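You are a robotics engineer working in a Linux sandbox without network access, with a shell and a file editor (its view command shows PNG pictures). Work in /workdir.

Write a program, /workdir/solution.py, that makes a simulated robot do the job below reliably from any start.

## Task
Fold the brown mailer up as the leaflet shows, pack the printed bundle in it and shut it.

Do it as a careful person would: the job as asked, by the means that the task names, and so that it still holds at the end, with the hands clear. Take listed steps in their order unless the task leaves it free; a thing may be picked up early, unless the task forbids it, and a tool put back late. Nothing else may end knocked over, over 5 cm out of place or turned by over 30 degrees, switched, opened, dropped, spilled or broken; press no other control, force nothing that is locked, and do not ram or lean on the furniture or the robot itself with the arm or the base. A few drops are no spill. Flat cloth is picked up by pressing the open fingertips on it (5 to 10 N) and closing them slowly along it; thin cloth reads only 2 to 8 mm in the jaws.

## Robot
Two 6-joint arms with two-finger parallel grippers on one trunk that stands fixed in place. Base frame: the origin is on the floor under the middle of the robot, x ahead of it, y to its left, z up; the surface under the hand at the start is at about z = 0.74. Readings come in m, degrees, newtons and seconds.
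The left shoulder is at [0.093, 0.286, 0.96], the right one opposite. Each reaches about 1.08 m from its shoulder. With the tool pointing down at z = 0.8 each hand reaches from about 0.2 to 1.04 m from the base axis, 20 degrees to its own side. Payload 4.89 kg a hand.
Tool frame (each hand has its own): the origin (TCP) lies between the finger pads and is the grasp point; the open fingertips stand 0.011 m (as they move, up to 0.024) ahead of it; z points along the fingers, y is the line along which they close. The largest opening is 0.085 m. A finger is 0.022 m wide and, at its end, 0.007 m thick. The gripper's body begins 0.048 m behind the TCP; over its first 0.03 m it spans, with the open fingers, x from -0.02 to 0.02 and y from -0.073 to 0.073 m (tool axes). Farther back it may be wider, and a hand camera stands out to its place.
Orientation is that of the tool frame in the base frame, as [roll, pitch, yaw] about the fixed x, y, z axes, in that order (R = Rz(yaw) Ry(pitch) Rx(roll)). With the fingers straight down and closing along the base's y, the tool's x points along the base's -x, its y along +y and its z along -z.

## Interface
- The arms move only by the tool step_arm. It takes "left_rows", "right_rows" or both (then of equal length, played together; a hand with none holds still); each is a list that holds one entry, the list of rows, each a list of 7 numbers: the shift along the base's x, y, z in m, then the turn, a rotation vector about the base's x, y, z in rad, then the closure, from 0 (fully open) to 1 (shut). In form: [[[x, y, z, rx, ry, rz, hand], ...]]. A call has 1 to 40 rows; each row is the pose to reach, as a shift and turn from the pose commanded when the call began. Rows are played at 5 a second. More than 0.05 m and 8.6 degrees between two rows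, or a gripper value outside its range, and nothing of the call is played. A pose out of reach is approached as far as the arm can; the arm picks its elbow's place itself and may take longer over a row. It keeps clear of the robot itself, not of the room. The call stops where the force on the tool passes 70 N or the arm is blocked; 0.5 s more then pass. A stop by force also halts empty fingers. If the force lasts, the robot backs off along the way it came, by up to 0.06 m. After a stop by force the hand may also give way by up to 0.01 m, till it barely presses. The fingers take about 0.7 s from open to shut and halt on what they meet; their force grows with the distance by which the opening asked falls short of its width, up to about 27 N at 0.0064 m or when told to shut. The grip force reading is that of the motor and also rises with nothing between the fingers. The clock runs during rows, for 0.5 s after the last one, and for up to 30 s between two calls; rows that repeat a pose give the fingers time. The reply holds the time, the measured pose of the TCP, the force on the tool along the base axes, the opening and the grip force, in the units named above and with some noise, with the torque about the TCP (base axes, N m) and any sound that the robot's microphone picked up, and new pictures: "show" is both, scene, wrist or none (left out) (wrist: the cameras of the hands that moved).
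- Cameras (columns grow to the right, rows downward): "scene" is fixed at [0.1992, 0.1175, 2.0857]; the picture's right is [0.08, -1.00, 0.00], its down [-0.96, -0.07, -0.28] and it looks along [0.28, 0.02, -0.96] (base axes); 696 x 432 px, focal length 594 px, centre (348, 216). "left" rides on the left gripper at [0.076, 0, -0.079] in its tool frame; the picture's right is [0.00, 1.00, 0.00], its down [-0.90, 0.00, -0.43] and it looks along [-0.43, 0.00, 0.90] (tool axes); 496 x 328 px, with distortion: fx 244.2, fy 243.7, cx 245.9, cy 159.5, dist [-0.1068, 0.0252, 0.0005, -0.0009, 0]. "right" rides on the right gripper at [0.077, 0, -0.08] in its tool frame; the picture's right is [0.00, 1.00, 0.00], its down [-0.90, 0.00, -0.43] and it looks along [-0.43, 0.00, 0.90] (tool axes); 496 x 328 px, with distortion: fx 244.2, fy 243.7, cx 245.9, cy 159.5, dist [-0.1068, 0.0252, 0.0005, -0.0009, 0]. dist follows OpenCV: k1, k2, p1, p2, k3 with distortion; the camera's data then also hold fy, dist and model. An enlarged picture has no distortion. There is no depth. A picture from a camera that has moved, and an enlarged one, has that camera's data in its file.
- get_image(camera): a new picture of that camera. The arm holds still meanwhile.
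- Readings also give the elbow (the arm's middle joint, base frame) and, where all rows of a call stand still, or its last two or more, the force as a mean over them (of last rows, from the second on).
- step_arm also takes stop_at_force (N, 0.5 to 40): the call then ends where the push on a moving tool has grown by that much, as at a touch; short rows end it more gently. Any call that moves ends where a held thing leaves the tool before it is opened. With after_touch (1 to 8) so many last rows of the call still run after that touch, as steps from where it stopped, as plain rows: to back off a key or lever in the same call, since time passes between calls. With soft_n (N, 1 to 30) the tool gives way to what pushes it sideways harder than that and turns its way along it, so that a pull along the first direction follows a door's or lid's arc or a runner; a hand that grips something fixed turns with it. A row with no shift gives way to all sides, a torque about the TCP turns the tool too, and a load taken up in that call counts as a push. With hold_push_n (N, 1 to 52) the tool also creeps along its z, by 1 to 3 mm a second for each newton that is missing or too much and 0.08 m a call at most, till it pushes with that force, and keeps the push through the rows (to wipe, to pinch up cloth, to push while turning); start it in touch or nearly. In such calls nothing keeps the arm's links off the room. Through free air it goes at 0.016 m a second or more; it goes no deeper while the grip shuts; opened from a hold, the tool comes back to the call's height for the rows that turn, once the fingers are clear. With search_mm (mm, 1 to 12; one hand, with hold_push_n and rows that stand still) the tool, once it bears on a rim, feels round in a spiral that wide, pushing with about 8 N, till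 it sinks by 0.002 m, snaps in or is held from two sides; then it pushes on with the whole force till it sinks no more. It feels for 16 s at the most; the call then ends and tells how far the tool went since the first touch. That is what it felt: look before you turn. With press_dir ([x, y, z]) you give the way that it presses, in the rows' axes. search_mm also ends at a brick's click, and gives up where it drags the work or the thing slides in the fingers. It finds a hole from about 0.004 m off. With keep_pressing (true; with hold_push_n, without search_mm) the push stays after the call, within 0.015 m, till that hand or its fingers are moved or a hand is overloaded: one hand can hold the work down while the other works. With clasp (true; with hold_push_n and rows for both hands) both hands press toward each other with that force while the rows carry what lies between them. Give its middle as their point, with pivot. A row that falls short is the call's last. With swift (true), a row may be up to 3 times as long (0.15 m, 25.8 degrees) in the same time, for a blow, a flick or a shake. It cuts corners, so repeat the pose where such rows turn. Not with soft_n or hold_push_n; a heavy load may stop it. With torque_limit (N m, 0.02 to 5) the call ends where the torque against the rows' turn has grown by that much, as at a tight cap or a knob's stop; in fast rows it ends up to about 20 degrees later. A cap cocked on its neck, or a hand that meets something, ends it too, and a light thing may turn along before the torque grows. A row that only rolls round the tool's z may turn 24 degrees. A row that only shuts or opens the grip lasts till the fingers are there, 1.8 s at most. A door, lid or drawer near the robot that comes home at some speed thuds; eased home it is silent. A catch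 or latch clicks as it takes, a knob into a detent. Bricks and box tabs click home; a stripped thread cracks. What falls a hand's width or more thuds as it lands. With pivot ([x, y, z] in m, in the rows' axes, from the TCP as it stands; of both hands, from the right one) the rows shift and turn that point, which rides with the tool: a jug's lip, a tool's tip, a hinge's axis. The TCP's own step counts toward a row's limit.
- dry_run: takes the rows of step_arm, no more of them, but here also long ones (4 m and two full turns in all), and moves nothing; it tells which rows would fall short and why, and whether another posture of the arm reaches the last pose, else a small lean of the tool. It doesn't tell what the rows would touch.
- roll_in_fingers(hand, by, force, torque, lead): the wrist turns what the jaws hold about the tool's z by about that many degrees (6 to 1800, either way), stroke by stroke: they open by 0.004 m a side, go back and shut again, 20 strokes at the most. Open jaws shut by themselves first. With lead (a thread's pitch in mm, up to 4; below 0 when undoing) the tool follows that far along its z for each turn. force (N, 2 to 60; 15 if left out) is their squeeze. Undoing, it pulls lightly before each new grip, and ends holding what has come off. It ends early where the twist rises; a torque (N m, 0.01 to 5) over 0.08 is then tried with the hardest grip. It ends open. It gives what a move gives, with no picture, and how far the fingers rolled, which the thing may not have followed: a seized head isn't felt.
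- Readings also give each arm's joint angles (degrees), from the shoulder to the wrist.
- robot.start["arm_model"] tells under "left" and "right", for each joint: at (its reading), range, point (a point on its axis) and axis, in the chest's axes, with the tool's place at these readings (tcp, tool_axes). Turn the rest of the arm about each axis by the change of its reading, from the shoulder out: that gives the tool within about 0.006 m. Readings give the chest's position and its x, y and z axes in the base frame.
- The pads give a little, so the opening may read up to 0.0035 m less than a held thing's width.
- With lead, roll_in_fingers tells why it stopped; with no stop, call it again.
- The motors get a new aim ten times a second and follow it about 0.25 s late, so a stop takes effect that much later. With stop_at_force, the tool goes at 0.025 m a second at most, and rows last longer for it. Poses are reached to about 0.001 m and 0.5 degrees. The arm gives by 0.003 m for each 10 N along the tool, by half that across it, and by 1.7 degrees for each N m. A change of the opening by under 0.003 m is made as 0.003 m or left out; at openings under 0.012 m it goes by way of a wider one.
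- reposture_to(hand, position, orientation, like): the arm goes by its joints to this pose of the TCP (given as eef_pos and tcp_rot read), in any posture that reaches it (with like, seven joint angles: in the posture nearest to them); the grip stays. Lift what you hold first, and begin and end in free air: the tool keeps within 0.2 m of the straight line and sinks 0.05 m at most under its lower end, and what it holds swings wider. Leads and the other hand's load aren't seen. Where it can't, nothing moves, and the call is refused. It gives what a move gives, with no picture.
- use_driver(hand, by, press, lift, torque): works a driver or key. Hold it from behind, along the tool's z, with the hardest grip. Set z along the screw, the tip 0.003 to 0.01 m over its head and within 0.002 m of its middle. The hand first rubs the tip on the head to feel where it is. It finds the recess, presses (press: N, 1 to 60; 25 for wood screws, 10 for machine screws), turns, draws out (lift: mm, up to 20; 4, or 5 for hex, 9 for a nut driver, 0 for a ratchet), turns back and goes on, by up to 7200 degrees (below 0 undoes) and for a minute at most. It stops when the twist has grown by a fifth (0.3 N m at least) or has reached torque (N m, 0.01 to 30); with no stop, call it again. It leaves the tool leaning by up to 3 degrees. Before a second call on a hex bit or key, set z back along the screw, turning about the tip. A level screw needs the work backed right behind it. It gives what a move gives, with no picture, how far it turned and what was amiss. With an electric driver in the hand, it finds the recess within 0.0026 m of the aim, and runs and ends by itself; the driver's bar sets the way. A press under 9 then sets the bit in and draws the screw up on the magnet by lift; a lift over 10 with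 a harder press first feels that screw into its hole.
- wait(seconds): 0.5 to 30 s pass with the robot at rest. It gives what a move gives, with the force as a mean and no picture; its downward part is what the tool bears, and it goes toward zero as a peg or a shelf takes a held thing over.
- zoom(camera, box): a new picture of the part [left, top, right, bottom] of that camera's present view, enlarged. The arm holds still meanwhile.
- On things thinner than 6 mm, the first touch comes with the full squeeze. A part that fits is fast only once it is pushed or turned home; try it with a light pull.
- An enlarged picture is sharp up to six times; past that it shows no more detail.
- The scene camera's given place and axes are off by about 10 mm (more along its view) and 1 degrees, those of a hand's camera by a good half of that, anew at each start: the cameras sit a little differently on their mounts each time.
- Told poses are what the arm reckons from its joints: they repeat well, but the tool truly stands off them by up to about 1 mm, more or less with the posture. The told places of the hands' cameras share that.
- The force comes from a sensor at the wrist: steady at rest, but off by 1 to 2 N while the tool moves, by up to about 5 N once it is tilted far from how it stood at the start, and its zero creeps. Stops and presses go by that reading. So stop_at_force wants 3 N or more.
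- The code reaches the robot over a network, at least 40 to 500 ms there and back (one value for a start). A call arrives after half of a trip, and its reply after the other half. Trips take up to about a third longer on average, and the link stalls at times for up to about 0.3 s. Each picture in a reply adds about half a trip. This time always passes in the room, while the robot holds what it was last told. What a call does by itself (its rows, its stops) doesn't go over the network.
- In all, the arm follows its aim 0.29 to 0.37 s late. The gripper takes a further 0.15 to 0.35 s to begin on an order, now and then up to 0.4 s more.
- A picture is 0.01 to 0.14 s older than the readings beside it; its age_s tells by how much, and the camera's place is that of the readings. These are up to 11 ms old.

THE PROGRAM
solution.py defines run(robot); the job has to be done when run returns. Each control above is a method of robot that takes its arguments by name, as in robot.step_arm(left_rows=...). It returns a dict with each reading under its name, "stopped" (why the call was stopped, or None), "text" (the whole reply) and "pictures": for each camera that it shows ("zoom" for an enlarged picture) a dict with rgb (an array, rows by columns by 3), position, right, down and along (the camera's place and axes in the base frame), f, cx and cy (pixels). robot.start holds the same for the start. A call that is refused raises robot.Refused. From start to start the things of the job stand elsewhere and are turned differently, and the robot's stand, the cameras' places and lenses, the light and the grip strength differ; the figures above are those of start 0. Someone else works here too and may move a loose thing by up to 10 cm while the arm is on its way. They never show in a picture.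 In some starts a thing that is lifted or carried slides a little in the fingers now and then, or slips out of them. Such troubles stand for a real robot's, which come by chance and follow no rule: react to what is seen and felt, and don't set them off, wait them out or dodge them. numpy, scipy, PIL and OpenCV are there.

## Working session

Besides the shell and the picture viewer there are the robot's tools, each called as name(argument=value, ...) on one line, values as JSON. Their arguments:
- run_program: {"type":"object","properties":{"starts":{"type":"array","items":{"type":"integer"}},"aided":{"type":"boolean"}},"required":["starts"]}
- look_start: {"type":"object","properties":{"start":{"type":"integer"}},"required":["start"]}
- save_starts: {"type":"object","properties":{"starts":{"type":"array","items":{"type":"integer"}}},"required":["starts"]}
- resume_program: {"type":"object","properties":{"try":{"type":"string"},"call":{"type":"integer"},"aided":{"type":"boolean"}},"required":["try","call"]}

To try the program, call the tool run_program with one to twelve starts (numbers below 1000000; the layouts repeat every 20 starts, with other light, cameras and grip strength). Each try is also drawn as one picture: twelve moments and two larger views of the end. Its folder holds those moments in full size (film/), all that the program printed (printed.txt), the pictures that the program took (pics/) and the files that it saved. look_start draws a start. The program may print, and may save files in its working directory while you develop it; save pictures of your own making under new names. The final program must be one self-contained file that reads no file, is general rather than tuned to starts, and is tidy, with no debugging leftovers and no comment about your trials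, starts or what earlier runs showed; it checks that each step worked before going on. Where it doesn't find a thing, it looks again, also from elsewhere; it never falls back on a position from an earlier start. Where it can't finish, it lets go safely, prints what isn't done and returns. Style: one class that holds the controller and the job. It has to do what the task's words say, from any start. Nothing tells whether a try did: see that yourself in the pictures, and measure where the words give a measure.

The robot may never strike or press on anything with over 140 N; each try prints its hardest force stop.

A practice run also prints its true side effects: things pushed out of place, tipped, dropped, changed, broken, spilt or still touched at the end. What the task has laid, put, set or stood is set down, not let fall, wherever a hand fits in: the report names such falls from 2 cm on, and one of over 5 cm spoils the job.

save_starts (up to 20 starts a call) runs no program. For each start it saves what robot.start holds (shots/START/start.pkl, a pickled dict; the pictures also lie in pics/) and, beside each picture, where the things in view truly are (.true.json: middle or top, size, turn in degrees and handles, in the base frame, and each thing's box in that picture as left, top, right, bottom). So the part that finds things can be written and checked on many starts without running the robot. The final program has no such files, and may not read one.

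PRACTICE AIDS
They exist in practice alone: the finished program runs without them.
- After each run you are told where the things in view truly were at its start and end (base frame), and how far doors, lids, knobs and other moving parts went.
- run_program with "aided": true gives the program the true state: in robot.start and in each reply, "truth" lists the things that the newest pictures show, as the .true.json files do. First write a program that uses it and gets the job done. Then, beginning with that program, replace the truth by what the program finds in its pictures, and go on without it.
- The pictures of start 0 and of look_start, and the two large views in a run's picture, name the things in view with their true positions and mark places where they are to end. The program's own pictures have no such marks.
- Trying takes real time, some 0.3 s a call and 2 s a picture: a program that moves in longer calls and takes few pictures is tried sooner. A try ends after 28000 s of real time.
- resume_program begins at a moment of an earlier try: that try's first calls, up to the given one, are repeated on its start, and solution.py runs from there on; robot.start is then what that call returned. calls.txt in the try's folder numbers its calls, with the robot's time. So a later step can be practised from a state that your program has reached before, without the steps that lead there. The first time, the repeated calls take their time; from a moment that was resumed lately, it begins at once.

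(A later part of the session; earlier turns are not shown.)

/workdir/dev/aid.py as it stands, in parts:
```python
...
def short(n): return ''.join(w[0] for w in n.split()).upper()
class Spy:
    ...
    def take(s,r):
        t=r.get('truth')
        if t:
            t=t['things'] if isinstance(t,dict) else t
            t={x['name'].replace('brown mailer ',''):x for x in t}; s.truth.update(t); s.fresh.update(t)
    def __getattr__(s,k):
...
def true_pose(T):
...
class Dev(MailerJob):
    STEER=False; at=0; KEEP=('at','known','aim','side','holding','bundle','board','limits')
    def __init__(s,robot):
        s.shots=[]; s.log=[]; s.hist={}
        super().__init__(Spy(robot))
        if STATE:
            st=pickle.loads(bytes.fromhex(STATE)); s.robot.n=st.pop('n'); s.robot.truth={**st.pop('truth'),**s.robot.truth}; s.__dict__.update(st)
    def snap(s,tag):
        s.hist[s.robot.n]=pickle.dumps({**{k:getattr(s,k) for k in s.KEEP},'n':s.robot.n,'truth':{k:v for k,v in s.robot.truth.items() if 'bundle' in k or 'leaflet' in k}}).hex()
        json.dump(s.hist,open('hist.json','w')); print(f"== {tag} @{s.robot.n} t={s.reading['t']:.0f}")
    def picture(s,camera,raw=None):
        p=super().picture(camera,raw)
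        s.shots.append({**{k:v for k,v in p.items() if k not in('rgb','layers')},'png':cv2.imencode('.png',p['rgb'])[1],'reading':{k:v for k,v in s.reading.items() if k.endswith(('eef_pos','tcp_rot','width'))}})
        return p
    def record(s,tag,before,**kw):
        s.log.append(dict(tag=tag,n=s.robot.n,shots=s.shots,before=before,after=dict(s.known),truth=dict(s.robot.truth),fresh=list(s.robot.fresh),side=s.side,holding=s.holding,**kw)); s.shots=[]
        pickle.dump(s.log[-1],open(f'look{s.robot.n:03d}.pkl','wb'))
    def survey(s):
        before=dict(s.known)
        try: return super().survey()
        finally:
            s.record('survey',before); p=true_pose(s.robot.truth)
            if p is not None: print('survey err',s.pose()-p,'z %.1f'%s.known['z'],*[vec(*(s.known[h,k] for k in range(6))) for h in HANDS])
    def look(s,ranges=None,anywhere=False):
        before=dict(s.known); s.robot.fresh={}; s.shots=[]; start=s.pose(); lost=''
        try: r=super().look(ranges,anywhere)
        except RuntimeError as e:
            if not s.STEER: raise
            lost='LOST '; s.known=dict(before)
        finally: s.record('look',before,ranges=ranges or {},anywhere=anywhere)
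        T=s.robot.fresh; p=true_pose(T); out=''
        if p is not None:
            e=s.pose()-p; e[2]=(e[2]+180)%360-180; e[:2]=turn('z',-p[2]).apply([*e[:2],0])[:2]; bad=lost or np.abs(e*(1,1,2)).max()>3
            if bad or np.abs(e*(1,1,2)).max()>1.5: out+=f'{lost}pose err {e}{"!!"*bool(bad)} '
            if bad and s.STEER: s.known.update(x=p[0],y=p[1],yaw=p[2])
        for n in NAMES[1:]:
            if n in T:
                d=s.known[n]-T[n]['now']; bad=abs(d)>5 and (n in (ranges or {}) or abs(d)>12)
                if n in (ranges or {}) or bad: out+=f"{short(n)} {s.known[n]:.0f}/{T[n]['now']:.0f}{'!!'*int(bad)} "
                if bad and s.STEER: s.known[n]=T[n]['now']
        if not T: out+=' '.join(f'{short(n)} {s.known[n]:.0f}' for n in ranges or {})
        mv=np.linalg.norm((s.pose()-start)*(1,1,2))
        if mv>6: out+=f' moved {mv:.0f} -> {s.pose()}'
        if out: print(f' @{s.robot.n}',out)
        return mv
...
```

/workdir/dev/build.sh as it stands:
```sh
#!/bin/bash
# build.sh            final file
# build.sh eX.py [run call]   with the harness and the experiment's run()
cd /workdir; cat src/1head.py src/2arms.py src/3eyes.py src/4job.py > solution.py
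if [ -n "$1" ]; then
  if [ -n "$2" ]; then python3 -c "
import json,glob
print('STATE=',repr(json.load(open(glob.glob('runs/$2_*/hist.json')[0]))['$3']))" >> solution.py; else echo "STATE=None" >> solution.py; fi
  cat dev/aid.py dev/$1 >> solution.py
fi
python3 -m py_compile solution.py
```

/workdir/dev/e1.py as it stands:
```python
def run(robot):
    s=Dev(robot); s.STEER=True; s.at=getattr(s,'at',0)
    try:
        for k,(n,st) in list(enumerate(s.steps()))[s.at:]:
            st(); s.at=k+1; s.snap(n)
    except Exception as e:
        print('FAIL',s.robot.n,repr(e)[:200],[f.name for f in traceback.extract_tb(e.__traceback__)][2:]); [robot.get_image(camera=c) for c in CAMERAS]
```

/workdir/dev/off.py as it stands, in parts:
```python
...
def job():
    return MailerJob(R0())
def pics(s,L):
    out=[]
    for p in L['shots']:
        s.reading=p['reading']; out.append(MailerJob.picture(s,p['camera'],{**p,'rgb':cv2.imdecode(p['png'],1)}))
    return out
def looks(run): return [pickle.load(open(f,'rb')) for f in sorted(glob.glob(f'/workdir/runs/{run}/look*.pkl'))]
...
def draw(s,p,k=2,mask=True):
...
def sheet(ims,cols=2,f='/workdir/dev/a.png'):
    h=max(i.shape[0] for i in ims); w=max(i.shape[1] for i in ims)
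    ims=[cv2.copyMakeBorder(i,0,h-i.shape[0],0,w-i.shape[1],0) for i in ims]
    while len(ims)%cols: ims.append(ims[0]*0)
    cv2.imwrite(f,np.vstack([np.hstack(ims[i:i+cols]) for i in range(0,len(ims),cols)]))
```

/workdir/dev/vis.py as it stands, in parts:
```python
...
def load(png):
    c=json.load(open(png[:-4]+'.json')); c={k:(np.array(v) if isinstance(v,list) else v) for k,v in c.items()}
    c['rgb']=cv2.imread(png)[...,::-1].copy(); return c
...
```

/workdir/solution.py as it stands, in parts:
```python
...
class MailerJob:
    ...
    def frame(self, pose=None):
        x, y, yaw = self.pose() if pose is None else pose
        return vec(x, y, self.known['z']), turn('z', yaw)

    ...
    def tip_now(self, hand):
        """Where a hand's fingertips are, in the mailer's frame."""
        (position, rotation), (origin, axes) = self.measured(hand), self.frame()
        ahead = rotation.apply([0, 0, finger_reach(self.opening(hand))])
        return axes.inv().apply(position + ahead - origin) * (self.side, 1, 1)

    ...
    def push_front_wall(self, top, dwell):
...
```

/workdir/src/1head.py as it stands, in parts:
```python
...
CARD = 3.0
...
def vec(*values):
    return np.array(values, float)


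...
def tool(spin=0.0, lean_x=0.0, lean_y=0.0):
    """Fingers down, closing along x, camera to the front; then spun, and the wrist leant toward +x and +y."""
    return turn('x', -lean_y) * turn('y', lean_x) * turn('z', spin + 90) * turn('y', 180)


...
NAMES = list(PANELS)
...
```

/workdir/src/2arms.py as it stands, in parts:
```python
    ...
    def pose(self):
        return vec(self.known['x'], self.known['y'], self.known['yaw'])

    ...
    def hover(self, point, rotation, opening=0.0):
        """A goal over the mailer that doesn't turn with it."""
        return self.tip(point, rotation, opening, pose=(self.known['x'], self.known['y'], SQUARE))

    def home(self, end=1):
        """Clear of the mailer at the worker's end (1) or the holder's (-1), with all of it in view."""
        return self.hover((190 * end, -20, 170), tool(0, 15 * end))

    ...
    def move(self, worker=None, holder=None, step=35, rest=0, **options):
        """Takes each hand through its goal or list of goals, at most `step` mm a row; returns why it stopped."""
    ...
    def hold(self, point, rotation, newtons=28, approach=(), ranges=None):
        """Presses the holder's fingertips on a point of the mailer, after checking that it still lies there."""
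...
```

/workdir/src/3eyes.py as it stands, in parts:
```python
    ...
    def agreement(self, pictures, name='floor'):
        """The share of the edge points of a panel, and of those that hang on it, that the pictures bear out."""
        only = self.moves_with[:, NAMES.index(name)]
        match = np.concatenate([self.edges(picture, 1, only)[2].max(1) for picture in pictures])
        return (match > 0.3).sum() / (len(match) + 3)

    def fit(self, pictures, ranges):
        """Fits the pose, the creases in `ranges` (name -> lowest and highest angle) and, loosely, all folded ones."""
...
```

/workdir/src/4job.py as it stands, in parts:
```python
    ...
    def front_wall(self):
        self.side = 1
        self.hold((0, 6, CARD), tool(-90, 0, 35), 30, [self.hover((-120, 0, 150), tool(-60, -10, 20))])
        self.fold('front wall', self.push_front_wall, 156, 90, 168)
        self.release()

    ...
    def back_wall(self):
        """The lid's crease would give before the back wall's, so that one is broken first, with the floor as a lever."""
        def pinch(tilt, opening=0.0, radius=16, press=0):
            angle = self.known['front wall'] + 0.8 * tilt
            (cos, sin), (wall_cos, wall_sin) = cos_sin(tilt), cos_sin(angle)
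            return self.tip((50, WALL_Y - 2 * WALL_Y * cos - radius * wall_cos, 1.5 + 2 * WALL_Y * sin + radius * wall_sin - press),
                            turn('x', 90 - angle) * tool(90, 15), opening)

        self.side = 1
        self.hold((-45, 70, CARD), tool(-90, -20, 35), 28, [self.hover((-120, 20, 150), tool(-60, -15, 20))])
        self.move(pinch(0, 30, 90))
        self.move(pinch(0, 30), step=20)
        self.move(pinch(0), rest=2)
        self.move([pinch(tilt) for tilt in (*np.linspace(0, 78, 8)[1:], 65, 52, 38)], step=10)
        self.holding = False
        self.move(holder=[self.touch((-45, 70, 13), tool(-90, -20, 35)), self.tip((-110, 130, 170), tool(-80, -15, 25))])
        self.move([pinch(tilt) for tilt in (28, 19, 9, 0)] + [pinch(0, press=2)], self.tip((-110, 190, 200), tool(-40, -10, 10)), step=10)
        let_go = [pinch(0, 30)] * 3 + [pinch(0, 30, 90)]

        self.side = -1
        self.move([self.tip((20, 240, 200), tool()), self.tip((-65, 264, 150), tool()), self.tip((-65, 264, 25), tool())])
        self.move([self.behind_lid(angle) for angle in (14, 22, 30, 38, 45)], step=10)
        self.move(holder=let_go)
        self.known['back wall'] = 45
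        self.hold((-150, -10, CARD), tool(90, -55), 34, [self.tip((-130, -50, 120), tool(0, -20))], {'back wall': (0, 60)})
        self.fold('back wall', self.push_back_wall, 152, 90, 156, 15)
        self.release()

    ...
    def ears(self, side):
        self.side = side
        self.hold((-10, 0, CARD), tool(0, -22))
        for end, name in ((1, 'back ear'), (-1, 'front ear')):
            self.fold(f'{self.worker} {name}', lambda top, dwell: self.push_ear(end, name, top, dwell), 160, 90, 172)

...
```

View /workdir/dev/a.png

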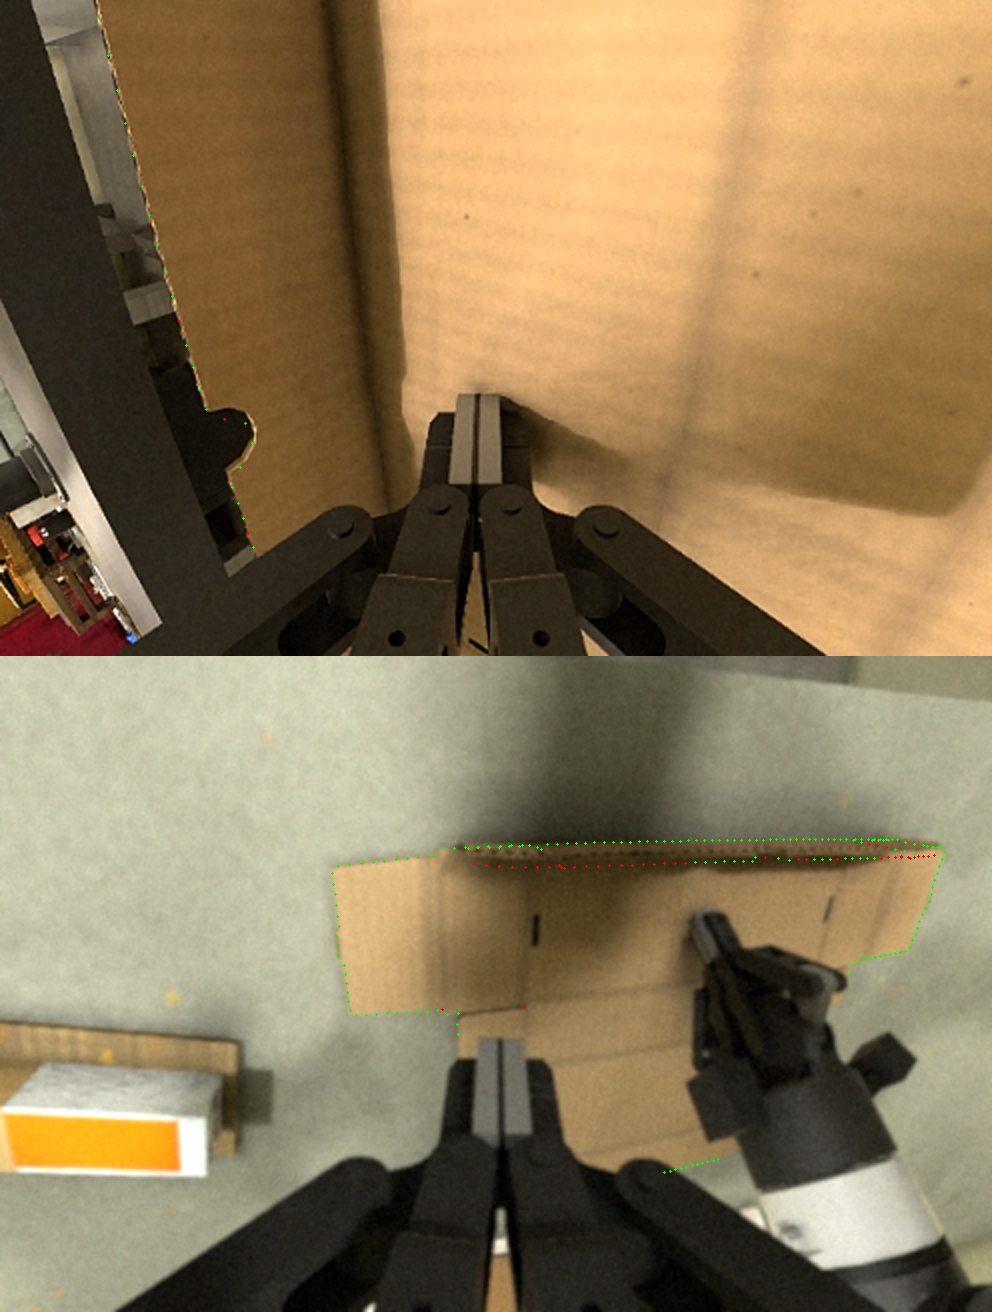

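```bash
cd /workdir && python3 - <<'E'
p='dev/aid.py'; t=open(p).read()
t=t.replace("""        finally: s.record('look',before,ranges=ranges or {},anywhere=anywhere)
""","""        finally:
            if s.EXTRA and ranges and np.linalg.norm(s.aim[s.worker][0]-s.home()[0])<15:
                s.move(s.hover((200,20,200),tool(75,25)),rest=1); s.picture(s.worker); s.move(s.home(),rest=1)
            s.record('look',before,ranges=ranges or {},anywhere=anywhere)
""").replace("STEER=False;","STEER=False; EXTRA=False;")
open(p,'w').write(t)
p='src/4job.py'; t=open(p).read()
t=t.replace("self.push_front_wall, 156, 90, 168)","self.push_front_wall, 156, 87, 162)")
t=t.replace("self.push_back_wall, 152, 90, 156, 15)","self.push_back_wall, 152, 87, 156, 15)")
t=t.replace("""        self.hold((-10, 0, CARD), tool(0, -22))
        for end, name""","""        self.hold((-10, 0, CARD), tool(0, -22), ranges={f'{self.worker} {end} ear': (-60, 124) for end in ('front', 'back')})
        for end, name""")
open(p,'w').write(t)
E
sed -i 's/s.STEER=True;/s.STEER=True; s.EXTRA=True;/' dev/e1.py; dev/build.sh e1.py
```

```text
(no output)
```

run_program(starts=[4,0,12], aided=true)

```text
start 4: the program ran to its end; ended at 335 s after 132 calls; force stops 0; side effects: pk box right side is still touched; picture: runs/046_start4/film.png
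truly, at the start (base frame, m): brown mailer middle [0.452, 0.171, 0.741], turned -97.0 degrees; printed bundle middle [0.529, -0.143, 0.766], turned -156.0 degrees; brown mailer inside top [0.456, 0.17, 0.743], turned -97.0 degrees; bundle board middle [0.529, -0.143, 0.743], turned 114.0 degrees; brown mailer right lid wing middle [0.589, 0.017, 0.741], turned to 0.0 degrees (shut 90.0, open 0.0); brown mailer right back ear middle [0.51, 0.016, 0.741], turned to 0.0 degrees (shut 90.0, open 0.0); brown mailer right inner wall middle [0.425, -0.04, 0.741], turned to 0.0 degrees (shut 90.0, open 0.0); brown mailer right wall top middle [0.429, -0.012, 0.741], turned to 0.0 degrees (shut 90.0, open 0.0); brown mailer right outer wall middle [0.433, 0.018, 0.741], turned to -0.0 degrees (shut 90.0, open 0.0); brown mailer left back ear middle [0.547, 0.306, 0.741], turned to 0.0 degrees (shut 90.0, open 0.0); brown mailer left lid wing middle [0.623, 0.285, 0.741], turned to 0.0 degrees (shut 90.0, open 0.0); brown mailer left outer wall middle [0.472, 0.324, 0.741], turned to -0.0 degrees (shut 90.0, open 0.0); brown mailer left wall top middle [0.476, 0.353, 0.741], turned to 0.0 degrees (shut 90.0, open 0.0); brown mailer left inner wall middle [0.479, 0.382, 0.741], turned to 0.0 degrees (shut 90.0, open 0.0); brown mailer right front ear middle [0.358, 0.036, 0.741], turned to -0.0 degrees (shut 90.0, open 0.0); mailer leaflet middle [0.826, 0.299, 0.873], turned -84.0 degrees
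truly, at the end (base frame, m): brown mailer middle [0.416, 0.19, 0.742], turned -92.0 degrees; printed bundle middle [0.529, -0.143, 0.766], turned -156.0 degrees; brown mailer inside top [0.42, 0.19, 0.743], turned -92.0 degrees; brown mailer right outer wall middle [0.412, 0.037, 0.741], turned to -0.0 degrees (shut 90.0, open 0.0); brown mailer right wall top middle [0.411, 0.007, 0.741], turned to 0.3 degrees (shut 90.0, open 0.0); brown mailer right inner wall middle [0.41, -0.022, 0.742], turned to 0.2 degrees (shut 90.0, open 0.0); brown mailer right front ear middle [0.355, 0.046, 0.766], turned to -6.4 degrees (shut 90.0, open 0.0); brown mailer right back ear middle [0.486, 0.042, 0.753], turned to -0.0 degrees (shut 90.0, open 0.0); brown mailer right lid wing middle [0.555, 0.051, 0.79], turned to -0.0 degrees (shut 90.0, open 0.0); brown mailer front wall middle [0.361, 0.192, 0.768], turned to 82.3 degrees (shut 90.0, open 0.0); brown mailer left front ear middle [0.363, 0.338, 0.766], turned to -6.4 degrees (shut 90.0, open 0.0); brown mailer back wall middle [0.491, 0.188, 0.754], turned to 27.8 degrees (shut 90.0, open 0.0); brown mailer left wall top middle [0.422, 0.374, 0.742], turned to 0.1 degrees (shut 90.0, open 0.0); brown mailer left inner wall middle [0.422, 0.403, 0.742], turned to 0.0 degrees (shut 90.0, open 0.0); brown mailer left outer wall middle [0.421, 0.344, 0.742], turned to 0.6 degrees (shut 90.0, open 0.0); bundle board middle [0.529, -0.143, 0.743], turned 114.0 degrees
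truly, parts that move: brown mailer right lid wing turns from 90 (shut) to 0 (open) degrees: 0 at the start, 0 to 0 on the way, -0 at the end; brown mailer right back ear turns from 90 (shut) to 0 (open) degrees: 0 at the start, 0 to 0.1 on the way, -0 at the end; brown mailer right inner wall turns from 90 (shut) to 0 (open) degrees: 0 at the start, 0 to 0.2 on the way, 0.2 at the end; brown mailer right wall top turns from 90 (shut) to 0 (open) degrees: 0 at the start, 0 to 0.3 on the way, 0.3 at the end; brown mailer right outer wall turns from 90 (shut) to 0 (open) degrees: -0 at the start, -0 to 2 on the way, -0 at the end; brown mailer left back ear turns from 90 (shut) to 0 (open) degrees: 0 at the start, 0 to 0.3 on the way, 0.3 at the end; brown mailer left lid wing turns from 90 (shut) to 0 (open) degrees: 0 at the start, 0 to 0.4 on the way, 0.4 at the end; brown mailer left outer wall turns from 90 (shut) to 0 (open) degrees: -0 at the start, -0 to 1.9 on the way, 0.6 at the end
survey err [ 0.7  0.2 -0. ] z 740.0 [-1.9  2.   1.3  0.1 -0.4  0.1] [ 5.2  1.6  3.9  0.7  0.4 -0.2]
== survey @15 t=18
== room @35 t=45
 FW to 156+10s
 @59 FW 78/85!!  moved 7 -> [444.  201.7 -89.5]
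== front @60 t=100
 @79 LOST pose err [-12.9  20.4   1.9]!! BW 45/28!!  moved 24 -> [423.  190.3 -91.8]
 @82 LOST pose err [0. 0. 0.]!! BW 28/28 
 @86 BW 27/28  moved 7 -> [416.  190.  -91.6]
 BW to 152+15s
 @96 BW 27/28 
 BW to 152+15s
 @107 BW 27/28 
 BW to 152+15s
 @118 BW 26/28 
 BW to 152+15s
 @129 BW 26/28 
FAIL 129 RuntimeError('the back wall stays at 26 degrees') ['fold', 'fold']

start 0: the program ran to its end; ended at 177 s after 92 calls; force stops 0; side effects: pk box front is still touched; pk box back is still touched; picture: runs/046_start0/film.png
truly, at the start (base frame, m): brown mailer middle [0.491, 0.186, 0.741], turned -111.0 degrees; printed bundle middle [0.544, -0.158, 0.766], turned 76.0 degrees; brown mailer inside top [0.495, 0.185, 0.743], turned -111.0 degrees; bundle board middle [0.544, -0.158, 0.743], turned -14.0 degrees; brown mailer right lid wing middle [0.586, 0.004, 0.741], turned to 0.0 degrees (shut 90.0, open 0.0); brown mailer right back ear middle [0.509, 0.022, 0.741], turned to 0.0 degrees (shut 90.0, open 0.0); brown mailer right inner wall middle [0.413, -0.012, 0.741], turned to 0.0 degrees (shut 90.0, open 0.0); brown mailer right wall top middle [0.424, 0.015, 0.741], turned to 0.0 degrees (shut 90.0, open 0.0); brown mailer right outer wall middle [0.435, 0.043, 0.741], turned to -0.0 degrees (shut 90.0, open 0.0); brown mailer left front ear middle [0.473, 0.35, 0.741], turned to -0.0 degrees (shut 90.0, open 0.0); brown mailer left wall top middle [0.558, 0.357, 0.741], turned to 0.0 degrees (shut 90.0, open 0.0); brown mailer left inner wall middle [0.569, 0.384, 0.741], turned to 0.0 degrees (shut 90.0, open 0.0); brown mailer left outer wall middle [0.547, 0.33, 0.741], turned to -0.0 degrees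 (shut 90.0, open 0.0); brown mailer left back ear middle [0.616, 0.294, 0.741], turned to 0.0 degrees (shut 90.0, open 0.0); brown mailer lid middle [0.635, 0.13, 0.741], turned to -0.0 degrees (shut 90.0, open 0.0); brown mailer right front ear middle [0.366, 0.078, 0.741], turned to -0.0 degrees (shut 90.0, open 0.0)
truly, at the end (base frame, m): brown mailer middle [0.515, 0.274, 0.791], turned -90.0 degrees; printed bundle middle [0.544, -0.158, 0.766], turned 76.0 degrees; brown mailer inside top [0.517, 0.274, 0.788], turned -90.0 degrees; brown mailer back wall middle [0.556, 0.274, 0.742], turned to 73.3 degrees (shut 90.0, open 0.0); brown mailer front wall middle [0.523, 0.274, 0.853], turned to 76.8 degrees (shut 90.0, open 0.0); brown mailer lid middle [0.632, 0.274, 0.742], turned to 0.4 degrees (shut 90.0, open 0.0); brown mailer right front ear middle [0.519, 0.128, 0.857], turned to -12.9 degrees (shut 90.0, open 0.0); brown mailer left back ear middle [0.555, 0.42, 0.742], turned to 0.1 degrees (shut 90.0, open 0.0); brown mailer left lid wing middle [0.633, 0.409, 0.742], turned to 0.1 degrees (shut 90.0, open 0.0); brown mailer right outer wall middle [0.515, 0.12, 0.791], turned to 1.7 degrees (shut 90.0, open 0.0); brown mailer left outer wall middle [0.516, 0.428, 0.791], turned to 2.1 degrees (shut 90.0, open 0.0); brown mailer left front ear middle [0.52, 0.42, 0.857], turned to -12.9 degrees (shut 90.0, open 0.0); brown mailer right back ear middle [0.554, 0.128, 0.742], turned to 0.1 degrees (shut 90.0, open 0.0); brown mailer tuck flap middle [0.705, 0.273, 0.742], turned to 0.0 degrees (shut 90.0, open 0.0); brown mailer right inner wall middle [0.516, 0.061, 0.792], turned to -0.0 degrees (shut 90.0, open 0.0); brown mailer right lid wing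 middle [0.633, 0.139, 0.742], turned to 0.0 degrees (shut 90.0, open 0.0)
truly, parts that move: brown mailer right lid wing turns from 90 (shut) to 0 (open) degrees: 0 at the start, 0 to 0 on the way, 0 at the end; brown mailer right back ear turns from 90 (shut) to 0 (open) degrees: 0 at the start, 0 to 0.1 on the way, 0.1 at the end; brown mailer right inner wall turns from 90 (shut) to 0 (open) degrees: 0 at the start, 0 to 0 on the way, -0 at the end; brown mailer right wall top turns from 90 (shut) to 0 (open) degrees: 0 at the start, 0 to 0 on the way, 0 at the end; brown mailer right outer wall turns from 90 (shut) to 0 (open) degrees: -0 at the start, -0 to 1.7 on the way, 1.7 at the end; brown mailer left front ear turns from 90 (shut) to 0 (open) degrees: -0 at the start, -27.9 to -0 on the way, -12.9 at the end; brown mailer left wall top turns from 90 (shut) to 0 (open) degrees: 0 at the start, 0 to 0.1 on the way, 0.1 at the end; brown mailer left inner wall turns from 90 (shut) to 0 (open) degrees: 0 at the start, 0 to 0 on the way, -0 at the end
survey err [ 0.8  0.5 -0.2] z 740.0 [  2.9  -4.7 -15.6  -0.1   0.4   0.2] [-1.7 -0.  -2.7  0.2 -0.4 -0.2]
== survey @15 t=20
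 @25  moved 13 -> [474.  266.6 -93.3]
== room @35 t=52
 FW to 156+10s
 @59 FW -2/0 
 FW to 156+10s
   *[70] stopped in row 5 (right hand): the held thing left the tool
 @77 FW 92/87 LFE 0/-13!! RFE 0/-13!! 
== front @78 t=155
 @85 pose err [-1.8  0.9 -0.1] 
   *[89] right hand out of reach, approached as far as the arm can: row 21 (row 21: joint 3 at its end (1 is at the sho
FAIL 89 RuntimeError('an arm was stopped (right hand out of reach, approached as far as the arm can)') ['move', 'play']

start 12: the program ran to its end; ended at 343 s after 143 calls; force stops 0; side effects: pk box right side is still touched; picture: runs/046_start12/film.png
truly, at the start (base frame, m): brown mailer middle [0.365, 0.148, 0.741], turned -118.0 degrees; printed bundle middle [0.488, -0.154, 0.766], turned 165.0 degrees; brown mailer inside top [0.368, 0.147, 0.743], turned -118.0 degrees; bundle board middle [0.488, -0.154, 0.743], turned 75.0 degrees; brown mailer right lid wing middle [0.438, -0.044, 0.741], turned to 0.0 degrees (shut 90.0, open 0.0); brown mailer tuck flap middle [0.565, 0.041, 0.741], turned to -0.0 degrees (shut 90.0, open 0.0); brown mailer lid middle [0.501, 0.076, 0.741], turned to -0.0 degrees (shut 90.0, open 0.0); mailer leaflet middle [0.736, 0.259, 0.873], turned -77.0 degrees; brown mailer right back ear middle [0.363, -0.017, 0.741], turned to 0.0 degrees (shut 90.0, open 0.0); brown mailer back wall middle [0.434, 0.112, 0.741], turned to -0.0 degrees (shut 90.0, open 0.0); brown mailer left inner wall middle [0.465, 0.336, 0.741], turned to 0.0 degrees (shut 90.0, open 0.0); brown mailer left wall top middle [0.452, 0.311, 0.741], turned to 0.0 degrees (shut 90.0, open 0.0); brown mailer left back ear middle [0.501, 0.241, 0.741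], turned to 0.0 degrees (shut 90.0, open 0.0); brown mailer left outer wall middle [0.438, 0.284, 0.741], turned to -0.0 degrees (shut 90.0, open 0.0); brown mailer left lid wing middle [0.566, 0.194, 0.741], turned to 0.0 degrees (shut 90.0, open 0.0); brown mailer right outer wall middle [0.292, 0.013, 0.741], turned to -0.0 degrees (shut 90.0, open 0.0)
truly, at the end (base frame, m): brown mailer middle [0.341, 0.217, 0.742], turned -94.0 degrees; printed bundle middle [0.488, -0.154, 0.766], turned 165.0 degrees; brown mailer inside top [0.344, 0.217, 0.743], turned -94.0 degrees; brown mailer right outer wall middle [0.33, 0.064, 0.741], turned to -0.0 degrees (shut 90.0, open 0.0); brown mailer right wall top middle [0.329, 0.034, 0.741], turned to 0.2 degrees (shut 90.0, open 0.0); brown mailer right inner wall middle [0.327, 0.005, 0.742], turned to 0.0 degrees (shut 90.0, open 0.0); brown mailer right front ear middle [0.274, 0.075, 0.766], turned to -9.2 degrees (shut 90.0, open 0.0); brown mailer right back ear middle [0.405, 0.067, 0.753], turned to 0.0 degrees (shut 90.0, open 0.0); brown mailer right lid wing middle [0.475, 0.073, 0.79], turned to 0.0 degrees (shut 90.0, open 0.0); brown mailer front wall middle [0.286, 0.221, 0.768], turned to 84.2 degrees (shut 90.0, open 0.0); brown mailer left front ear middle [0.293, 0.367, 0.766], turned to -9.2 degrees (shut 90.0, open 0.0); brown mailer back wall middle [0.415, 0.212, 0.754], turned to 27.8 degrees (shut 90.0, open 0.0); brown mailer left wall top middle [0.352, 0.401, 0.742], turned to 0.1 degrees (shut 90.0, open 0.0); brown mailer left inner wall middle [0.354, 0.43, 0.742], turned to 0.0 degrees (shut 90.0, open 0.0); brown mailer left outer wall middle [0.351, 0.371, 0.742], turned to 0.5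 degrees (shut 90.0, open 0.0); brown mailer left back ear middle [0.424, 0.358, 0.753], turned to 0.2 degrees (shut 90.0, open 0.0)
truly, parts that move: brown mailer right lid wing turns from 90 (shut) to 0 (open) degrees: 0 at the start, 0 to 0 on the way, 0 at the end; brown mailer tuck flap turns from 90 (shut) to 0 (open) degrees: -0 at the start, -0 to -0 on the way, 0 at the end; brown mailer lid turns from 90 (shut) to 0 (open) degrees: -0 at the start, -0 to 2.2 on the way, 0.1 at the end; brown mailer right back ear turns from 90 (shut) to 0 (open) degrees: 0 at the start, 0 to 0.1 on the way, 0 at the end; brown mailer back wall turns from 90 (shut) to 0 (open) degrees: -0 at the start, -0 to 42.8 on the way, 27.8 at the end; brown mailer left inner wall turns from 90 (shut) to 0 (open) degrees: 0 at the start, 0 to 0 on the way, 0 at the end; brown mailer left wall top turns from 90 (shut) to 0 (open) degrees: 0 at the start, 0 to 0.1 on the way, 0.1 at the end; brown mailer left back ear turns from 90 (shut) to 0 (open) degrees: 0 at the start, 0 to 0.2 on the way, 0.2 at the end
survey err [-0.6  0.1 -0.2] z 740.0 [ 1.8 -0.9 -1.8 -0.1 -0.3 -0. ] [-3.1 -4.4 -0.1 -0.1  0.1 -0.5]
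== survey @15 t=18
 @25  moved 12 -> [355.9 213.  -94.6]
== room @45 t=56
 FW to 156+10s
   *[63] stopped in row 5 (right hand): the held thing left the tool
 @70 FW 86/86  moved 6 -> [358.9 219.4 -90.3]
== front @71 t=111
 @90 LOST pose err [-3.3  9.7  3.5]!! BW 45/28!!  moved 12 -> [348. 217. -94.]
 @93 LOST pose err [0. 0. 0.]!! BW 28/28 
 @97 LOST pose err [-0.2  7.6 -0.2]!! BW 28/28  moved 8 -> [340.4 217.2 -93.8]
 BW to 152+15s
 @107 BW 28/28 
 BW to 152+15s
 @118 BW 28/28 
 BW to 152+15s
 @129 BW 28/28 
 BW to 152+15s
 @140 BW 28/28 
FAIL 140 RuntimeError('the back wall stays at 28 degrees') ['fold', 'fold']
```

```bash
cd /workdir && cat runs/046_start4/calls.txt | sed -n 60,97p | cut -c1-150; ls runs/046_start4/film runs/046_start4/pics | head -70 | tr '\n' ' '
```

```text
60 99.7 s step_arm
61 103.1 s step_arm
62 103.2 s get_image
63 103.5 s get_image
64 105.2 s step_arm
65 107.0 s step_arm
66 107.1 s get_image
67 107.3 s get_image
68 111.5 s step_arm
69 113.0 s step_arm
70 115.3 s step_arm
71 122.1 s step_arm
72 124.2 s step_arm
73 127.8 s step_arm
74 131.1 s step_arm
75 134.7 s step_arm
76 136.6 s step_arm
77 142.4 s step_arm
78 142.5 s get_image
79 142.7 s get_image
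80 145.7 s step_arm
81 145.9 s get_image
82 146.1 s get_image
83 149.3 s step_arm
84 151.1 s step_arm
85 151.2 s get_image
86 151.4 s get_image
87 159.0 s step_arm
88 160.6 s step_arm
89 176.3 s wait
90 184.4 s step_arm
91 186.4 s step_arm
92 186.5 s get_image
93 186.7 s get_image
94 191.1 s step_arm
95 191.2 s get_image
96 194.3 s step_arm
97 203.0 s step_arm
runs/046_start4/film: 00_0s.png 01_15s.png 02_37s.png 03_56s.png 04_83s.png 05_103s.png 06_131s.png 07_159s.png 08_203s.png 09_253s.png 10_301s.png 11_335s.png  runs/046_start4/pics: 000_left.json 000_left.png 000_right.json 000_right.png 000_scene.json 000_scene.png 002_left.json 002_left.png 004_right.json 004_right.png 006_left.json 006_left.png 007_right.json 007_right.png 010_left.json 010_left.png 011_right.json 011_right.png 013_left.json 013_left.png 015_right.json 015_right.png 017_left.json 017_left.png 018_right.json 018_right.png 021_left.json 021_left.png 022_right.json 022_right.png 029_left.json 029_left.png 030_right.json 030_right.png 033_left.json 033_left.png 034_right.json 034_right.png 041_left.json 041_left.png 042_right.json 042_right.png 045_left.json 045_left.png 046_right.json 046_right.png 049_left.json 049_left.png 050_right.json 050_right.png 068_left.json 068_left.png 069_right.json 069_right.png 071_right.json 
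```

View /workdir/runs/046_start4/film.png

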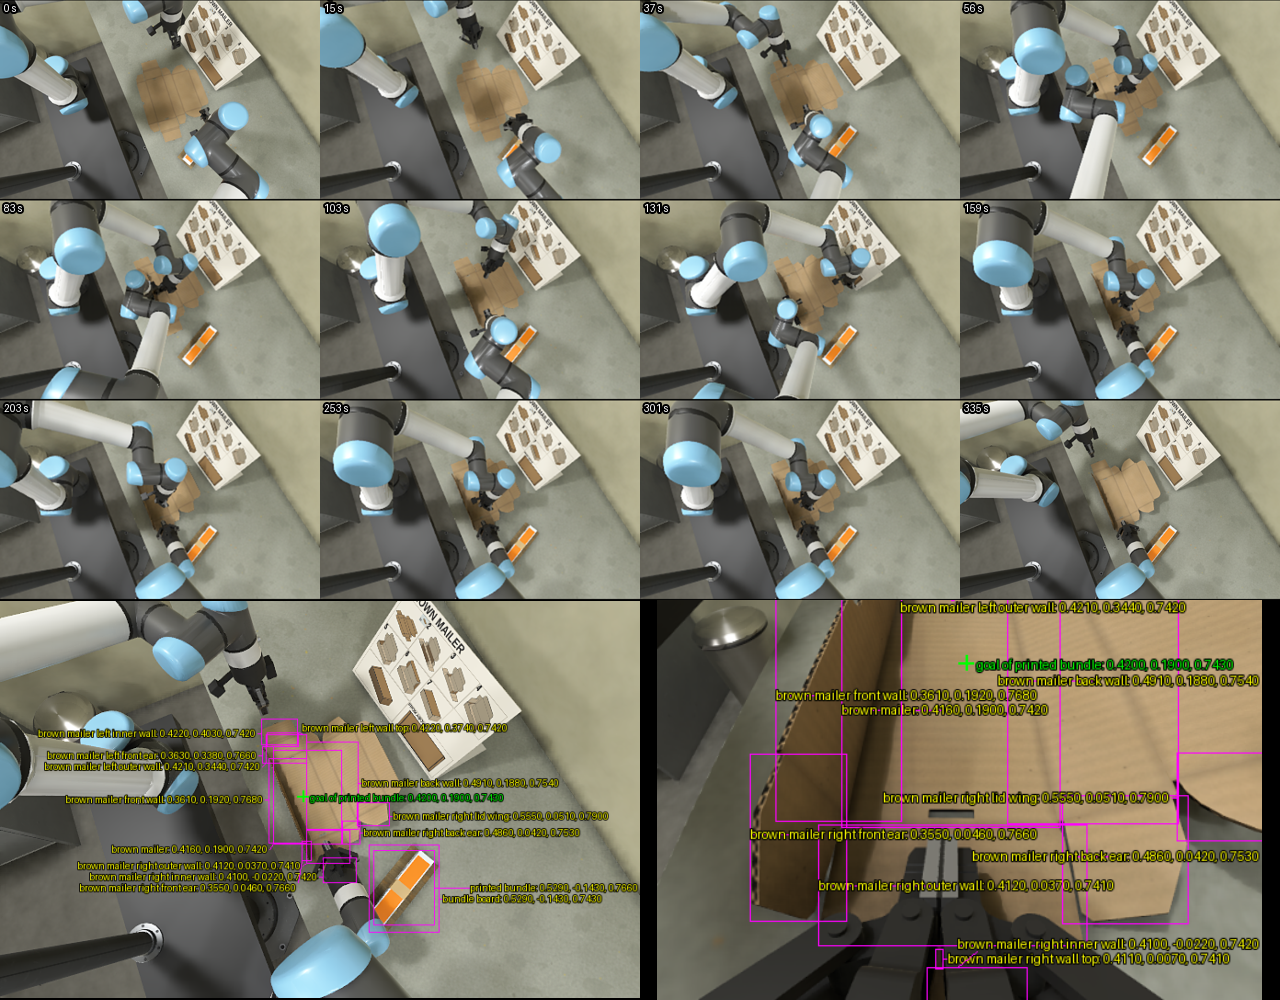

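```bash
cd /workdir && grep -h "out of reach" runs/046_start0/printed.txt; grep -rh "at its end" runs/*/printed.txt | cut -c1-230 | sort | uniq | head -8; python3 - <<'E'
import pickle,json,glob,numpy as np
s=pickle.load(open('shots/4/start.pkl','rb'))
for h in ('left','right'): print(h,s['arm_model'][h]['range'],np.round(s['arm_model'][h]['point'],3).tolist())
for n in range(20):
    T={}
    for f in glob.glob(f'shots/{n}/pics/*.true.json'):
        t=json.load(open(f)); t=t['things'] if isinstance(t,dict) else t
        T.update({x['name']:x for x in t})
    b=T.get('printed bundle'); m=T.get('brown mailer'); l=T.get('mailer leaflet')
    if b:
        c=np.array(b['centre'])*1000; a=np.radians(b['yaw']); ym=c[1]+120*abs(np.sin(a))+45*abs(np.cos(a))
        print(n,'bundle',c[:2].round(),round(b['yaw'])%180,'ymax',round(ym),'| mailer',m and ((np.array(m['centre'][:2])*1000).round(),m['yaw']),'| leaflet',l and ((np.array(l['centre'][:2])*1000).round(),l['yaw']))
    else: print(n,'no bundle',m and ((np.array(m['centre'][:2])*1000).round(),m['yaw']))
E
cd dev; CL=.01 python3 dry.py 478,275 | head -20
```

```text
   *[89] right hand out of reach, approached as far as the arm can: row 21 (row 21: joint 3 at its end (1 is at the sho
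FAIL 89 RuntimeError('an arm was stopped (right hand out of reach, approached as far as the arm can)') ['move', 'play']
   *[89] right hand out of reach, approached as far as the arm can: row 21 (row 21: joint 3 at its end (1 is at the sho
left hand out of reach, approached as far as the arm can: row 10 (row 10: joint 6 at its end (1 is at the shoulder); short by 0.004 m and 4.0 degrees)
left [[-170.0, 170.0], [-95.0, 112.0], [0.0, 0.0], [2.0, 164.0], [-66.0, 273.0], [-170.0, 170.0], [-175.0, 175.0]] [[0.06, 0.42, 0.0], [0.07, 0.282, 0.0], [0.07, 0.282, 0.0], [0.084, 0.415, 0.424], [0.46, 0.444, 0.314], [0.469, 0.317, 0.314], [0.569, 0.324, 0.214]]
right [[-170.0, 170.0], [-95.0, 112.0], [0.0, 0.0], [2.0, 164.0], [-66.0, 273.0], [-170.0, 170.0], [-175.0, 175.0]] [[0.06, -0.42, 0.0], [0.01, -0.291, 0.0], [0.01, -0.291, 0.0], [0.169, -0.37, 0.408], [0.506, -0.241, 0.255], [0.46, -0.122, 0.255], [0.554, -0.086, 0.155]]
0 bundle [ 544. -158.] 76 ymax -31 | mailer (array([491., 186.]), -111.0) | leaflet None
1 bundle [ 390. -163.] 17 ymax -85 | mailer (array([385., 170.]), -106.0) | leaflet None
2 bundle [ 447. -225.] 176 ymax -172 | mailer (array([455., 121.]), -119.0) | leaflet (array([826.,  74.]), -100.0)
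3 bundle [ 434. -157.] 149 ymax -57 | mailer (array([404., 228.]), -93.0) | leaflet None
4 bundle [ 529. -143.] 24 ymax -53 | mailer (array([452., 171.]), -97.0) | leaflet (array([826., 299.]), -84.0)
5 bundle [ 389. -105.] 128 ymax 17 | mailer (array([424., 274.]), -88.0) | leaflet (array([773., 340.]), -86.0)
6 bundle [ 389. -190.] 41 ymax -77 | mailer (array([371., 221.]), -115.0) | leaflet (array([787., 200.]), -82.0)
7 bundle [ 413. -149.] 6 ymax -92 | mailer (array([412., 140.]), -111.0) | leaflet (array([812., 290.]), -95.0)
8 bundle [ 374. -176.] 9 ymax -113 | mailer (array([383., 177.]), -86.0) | leaflet (array([767., 193.]), -94.0)
9 bundle [ 449. -151.] 3 ymax -100 | mailer (array([417., 185.]), -66.0) | leaflet None
10 bundle [ 458. -286.] 41 ymax -173 | mailer (array([398.,  33.]), -107.0) | leaflet (array([836., 121.]), -107.0)
11 bundle [ 577. -177.] 41 ymax -64 | mailer (array([441.,  93.]), -102.0) | leaflet (array([878., 231.]), -95.0)
12 bundle [ 488. -154.] 165 ymax -79 | mailer (array([365., 148.]), -118.0) | leaflet (array([736., 259.]), -77.0)
13 bundle [ 429. -266.] 147 ymax -163 | mailer (array([382., 100.]), -73.0) | leaflet (array([815.,  44.]), -82.0)
14 bundle [514. -95.] 67 ymax 33 | mailer (array([453., 221.]), -98.0) | leaflet (array([816., 249.]), -93.0)
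15 bundle [ 387. -189.] 153 ymax -94 | mailer (array([403., 218.]), -109.0) | leaflet None
16 bundle [ 437. -132.] 152 ymax -36 | mailer (array([432., 260.]), -99.0) | leaflet None
17 bundle [ 426. -189.] 164 ymax -113 | mailer (array([437., 148.]), -120.0) | leaflet (array([814., 206.]), -83.0)
18 bundle [ 440. -156.] 150 ymax -57 | mailer (array([387., 219.]), -105.0) | leaflet (array([781., 188.]), -80.0)
19 bundle [ 485. -169.] 44 ymax -53 | mailer (array([337., 202.]), -106.0) | leaflet (array([758., 137.]), -88.0)
== 478,275
 
     back
     34 'back_wall' right j3 4, right unreachable -95
 
     straighten
     62 'straighten_walls' left j3 16
     63 'straighten_walls' left j3 16
     64 'straighten_walls' left j3 16
 
     right wing
     138 'hold' left j3 14
     139 'hold' left j3 10
     140 'hold' left j3 9
 
     tuck
     157 'release' left j3 10
171 calls 414 s
```

```bash
cd /workdir && cat > dev/t.py <<'E'
from off import *
ims=[]
for run,n in (('046_start4',82),('046_start12',97)):
    L=[l for l in looks(run) if l['n']==n][0]; s=job(); P=pics(s,L); s.known=dict(L['after'])
    T=L['truth']; p=true_pose(T); s.known.update(x=p[0],y=p[1],yaw=p[2]); s.known.update({n:T[n]['now'] for n in NAMES[1:] if n in T})
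    print(s.agreement(P),[s.agreement([p]) for p in P]); ims+=[draw(s,p,1) for p in P]
    print(s.fit(P,L['ranges']),s.pose()-p)
sheet(ims,2)
E
cd dev && python3 t.py
```

```text
0.09486166007905138 [np.float64(0.0), np.float64(0.12631578947368421)]
0.4508670520231214 [11.6 -2.8 -0.2]
0.48120300751879697 [np.float64(0.4027777777777778), np.float64(0.546875)]
0.8769230769230769 [-3.   0.3  1.9]
```

View /workdir/dev/a.png

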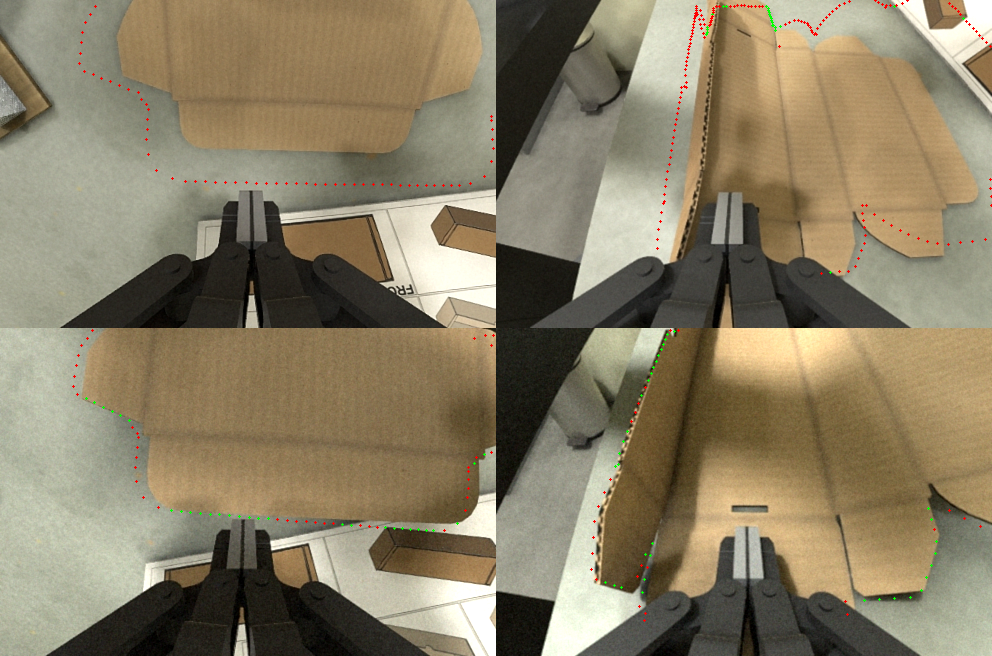

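```bash
cd /workdir && cat >> dev/off.py <<'E'
def tpose(L): return true_pose({k:L['truth'][k] for k in L['fresh']})
def tang(L): return {n:L['truth'][n]['now'] for n in NAMES[1:] if n in L['fresh']}
E
cat > dev/t.py <<'E'
from off import *
for run in ('046_start4','046_start0','046_start12'):
    print(run)
    for L in looks(run)[:11]: print(L['n'],tpose(L),vec(L['after']['x'],L['after']['y'],L['after']['yaw']),tang(L).get('front wall'))
E
cd dev && python3 t.py; sed -n 43,78p ../runs/046_start0/calls.txt | tr '\n' ';'
```

```text
046_start4
15 [452.  170.8 -97.2] [452.7 171.  -97.3] 0.0
18 [452.  170.9 -97.3] [452.6 171.1 -97.2] None
25 [438.  200.7 -90.9] [438.9 200.6 -90.8] None
28 [438.2 200.7 -90.9] [438.8 200.9 -90.8] None
35 [436.3 203.  -90.2] [436.8 203.1 -90. ] None
38 [436.4 203.  -90.2] [436.9 202.6 -90. ] 0.0
42 [436.4 203.  -90.2] [437.2 202.6 -90. ] 0.0
59 [444.8 202.2 -90. ] [444.  201.7 -89.5] 84.8
63 [443.2 202.2 -90. ] [443.5 202.7 -89.9] 84.8
67 [443.3 202.2 -89.9] [443.8 202.5 -89.9] 84.8
79 [423.  190.3 -91.8] [443.8 202.5 -89.9] 82.4
046_start0
15 [ 490.8  186.2 -111.4] [ 491.6  186.7 -111.7] 0.0
18 [ 490.8  186.2 -111.4] [ 491.2  186.9 -111.7] None
25 [473.6 266.6 -92.9] [474.  266.6 -93.3] 0.0
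28 [473.6 266.6 -92.9] [473.9 267.1 -93.3] 0.0
35 [468.3 275.  -90.2] [468.9 275.2 -90.5] 0.0
38 [468.4 275.  -90.2] [469.3 275.2 -90.6] 0.0
42 [468.4 275.  -90.2] [469.3 275.1 -90.5] 0.0
59 [474.4 274.8 -90.7] [475.1 275.4 -90.8] 0.0
77 [477.6 275.  -90.7] [478.2 275.4 -90.9] 87.4
81 [476.4 274.8 -90.7] [477.5 275.6 -91. ] 87.4
85 [476.4 274.7 -90.7] [477.3 276.4 -90.8] 87.3
046_start12
15 [ 365.   148.4 -118.1] [ 364.4  148.5 -118.4] 0.0
18 [ 365.1  148.5 -118.1] [ 363.9  148.6 -118.3] 0.0
25 [357.  213.  -94.5] [355.9 213.  -94.6] 0.0
28 [357.  213.  -94.5] [355.9 213.5 -94.5] 0.0
35 [353.8 219.7 -90.4] [353.1 219.4 -90.8] 0.0
38 [353.8 219.7 -90.4] [353.1 219.8 -90.8] 0.0
45 [353.3 220.  -90.2] [352.3 219.9 -90.4] 0.0
48 [353.4 220.  -90.2] [352.9 219.8 -90.5] 0.0
52 [353.4 220.  -90.2] [352.9 219.9 -90.5] 0.0
70 [359.4 220.  -90.2] [358.9 219.4 -90.3] 85.8
74 [358.4 220.  -90.2] [357.7 219.7 -90.4] 85.8
43 64.1 s step_arm;44 65.3 s step_arm;45 67.2 s step_arm;46 68.7 s step_arm;47 71.0 s step_arm;48 72.0 s step_arm;49 73.2 s step_arm;50 74.9 s step_arm;51 80.7 s step_arm;52 91.5 s wait;53 94.7 s step_arm;54 97.2 s step_arm;55 97.5 s get_image;56 97.8 s get_image;57 101.7 s step_arm;58 101.9 s get_image;59 105.1 s step_arm;60 107.4 s step_arm;61 108.6 s step_arm;62 110.5 s step_arm;63 112.0 s step_arm;64 114.3 s step_arm;65 115.3 s step_arm;66 116.6 s step_arm;67 118.3 s step_arm;68 124.9 s step_arm;69 135.6 s wait;70 137.6 s step_arm;71 140.3 s step_arm;72 142.8 s step_arm;73 143.0 s get_image;74 143.4 s get_image;75 147.2 s step_arm;76 147.4 s get_image;77 150.6 s step_arm;78 154.9 s step_arm;
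```

```bash
cd /workdir && cat >> dev/aid.py <<'E'
    V=None
    def move(s,*a,**k):
        r=super().move(*a,**k)
        if s.V:
            T=s.robot.truth; p=true_pose({k:T[k] for k in s.robot.last}); inv=s.frame()[1].inv(); m=vec(s.side,1,1)
            f=lambda h:' '.join('%.0f'%v for v in inv.apply(s.reading[h+'_contact_force'])*m)
            print(f'  {s.robot.n}',s.tip_now(s.worker),f'W[{f(s.worker)}] H[{f(s.holder)}]',*[f"{short(n)} {T[n]['now']:.0f}" for n in NAMES[1:] if n in s.robot.last and short(n) in s.V.split()],'' if p is None else vec(*(inv.apply([*(p-s.pose())[:2],0])*m)[:2],p[2]-s.known['yaw']))
        return r
E
sed -i 's/s.truth.update(t); s.fresh.update(t)/s.truth.update(t); s.fresh.update(t); s.last=list(t)/' dev/aid.py
cat > dev/e2.py <<'E'
def run(robot):
    s=Dev(robot); s.STEER=True; s.side=1
    s.hold((0, 6, CARD), tool(-90, 0, 35), 30, [s.hover((-120, 0, 150), tool(-60, -10, 20))]); s.snap('held')
    s.V='FW'; s.push_front_wall(156,1)
E
dev/build.sh e2.py 046_start0 35 2>&1 || (sed -i "s#runs/\$2_\*/hist.json#runs/\$2*/hist.json#" dev/build.sh; dev/build.sh e2.py 046_start0 35); grep -c "STATE= '" solution.py; cat dev/build.sh
```

```text
Traceback (most recent call last):
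  File "<string>", line 3, in <module>
    print('STATE=',repr(json.load(open(glob.glob('runs/046_start0_*/hist.json')[0]))['35']))
                                       ~~~~~~~~~~~~~~~~~~~~~~~~~~~~~~~~~~~~~~~~^^^
IndexError: list index out of range
0
#!/bin/bash
# build.sh            final file
# build.sh eX.py [run call]   with the harness and the experiment's run()
cd /workdir; cat src/1head.py src/2arms.py src/3eyes.py src/4job.py > solution.py
if [ -n "$1" ]; then
  if [ -n "$2" ]; then python3 -c "
import json,glob
print('STATE=',repr(json.load(open(glob.glob('runs/$2_*/hist.json')[0]))['$3']))" >> solution.py; else echo "STATE=None" >> solution.py; fi
  cat dev/aid.py dev/$1 >> solution.py
fi
python3 -m py_compile solution.py
```

```bash
cd /workdir && sed -i "s#runs/\$2_\*/hist.json#runs/\$2*/hist.json#" dev/build.sh; dev/build.sh e2.py 046_start0 35; grep -c "STATE= '" solution.py
```

```text
1
```

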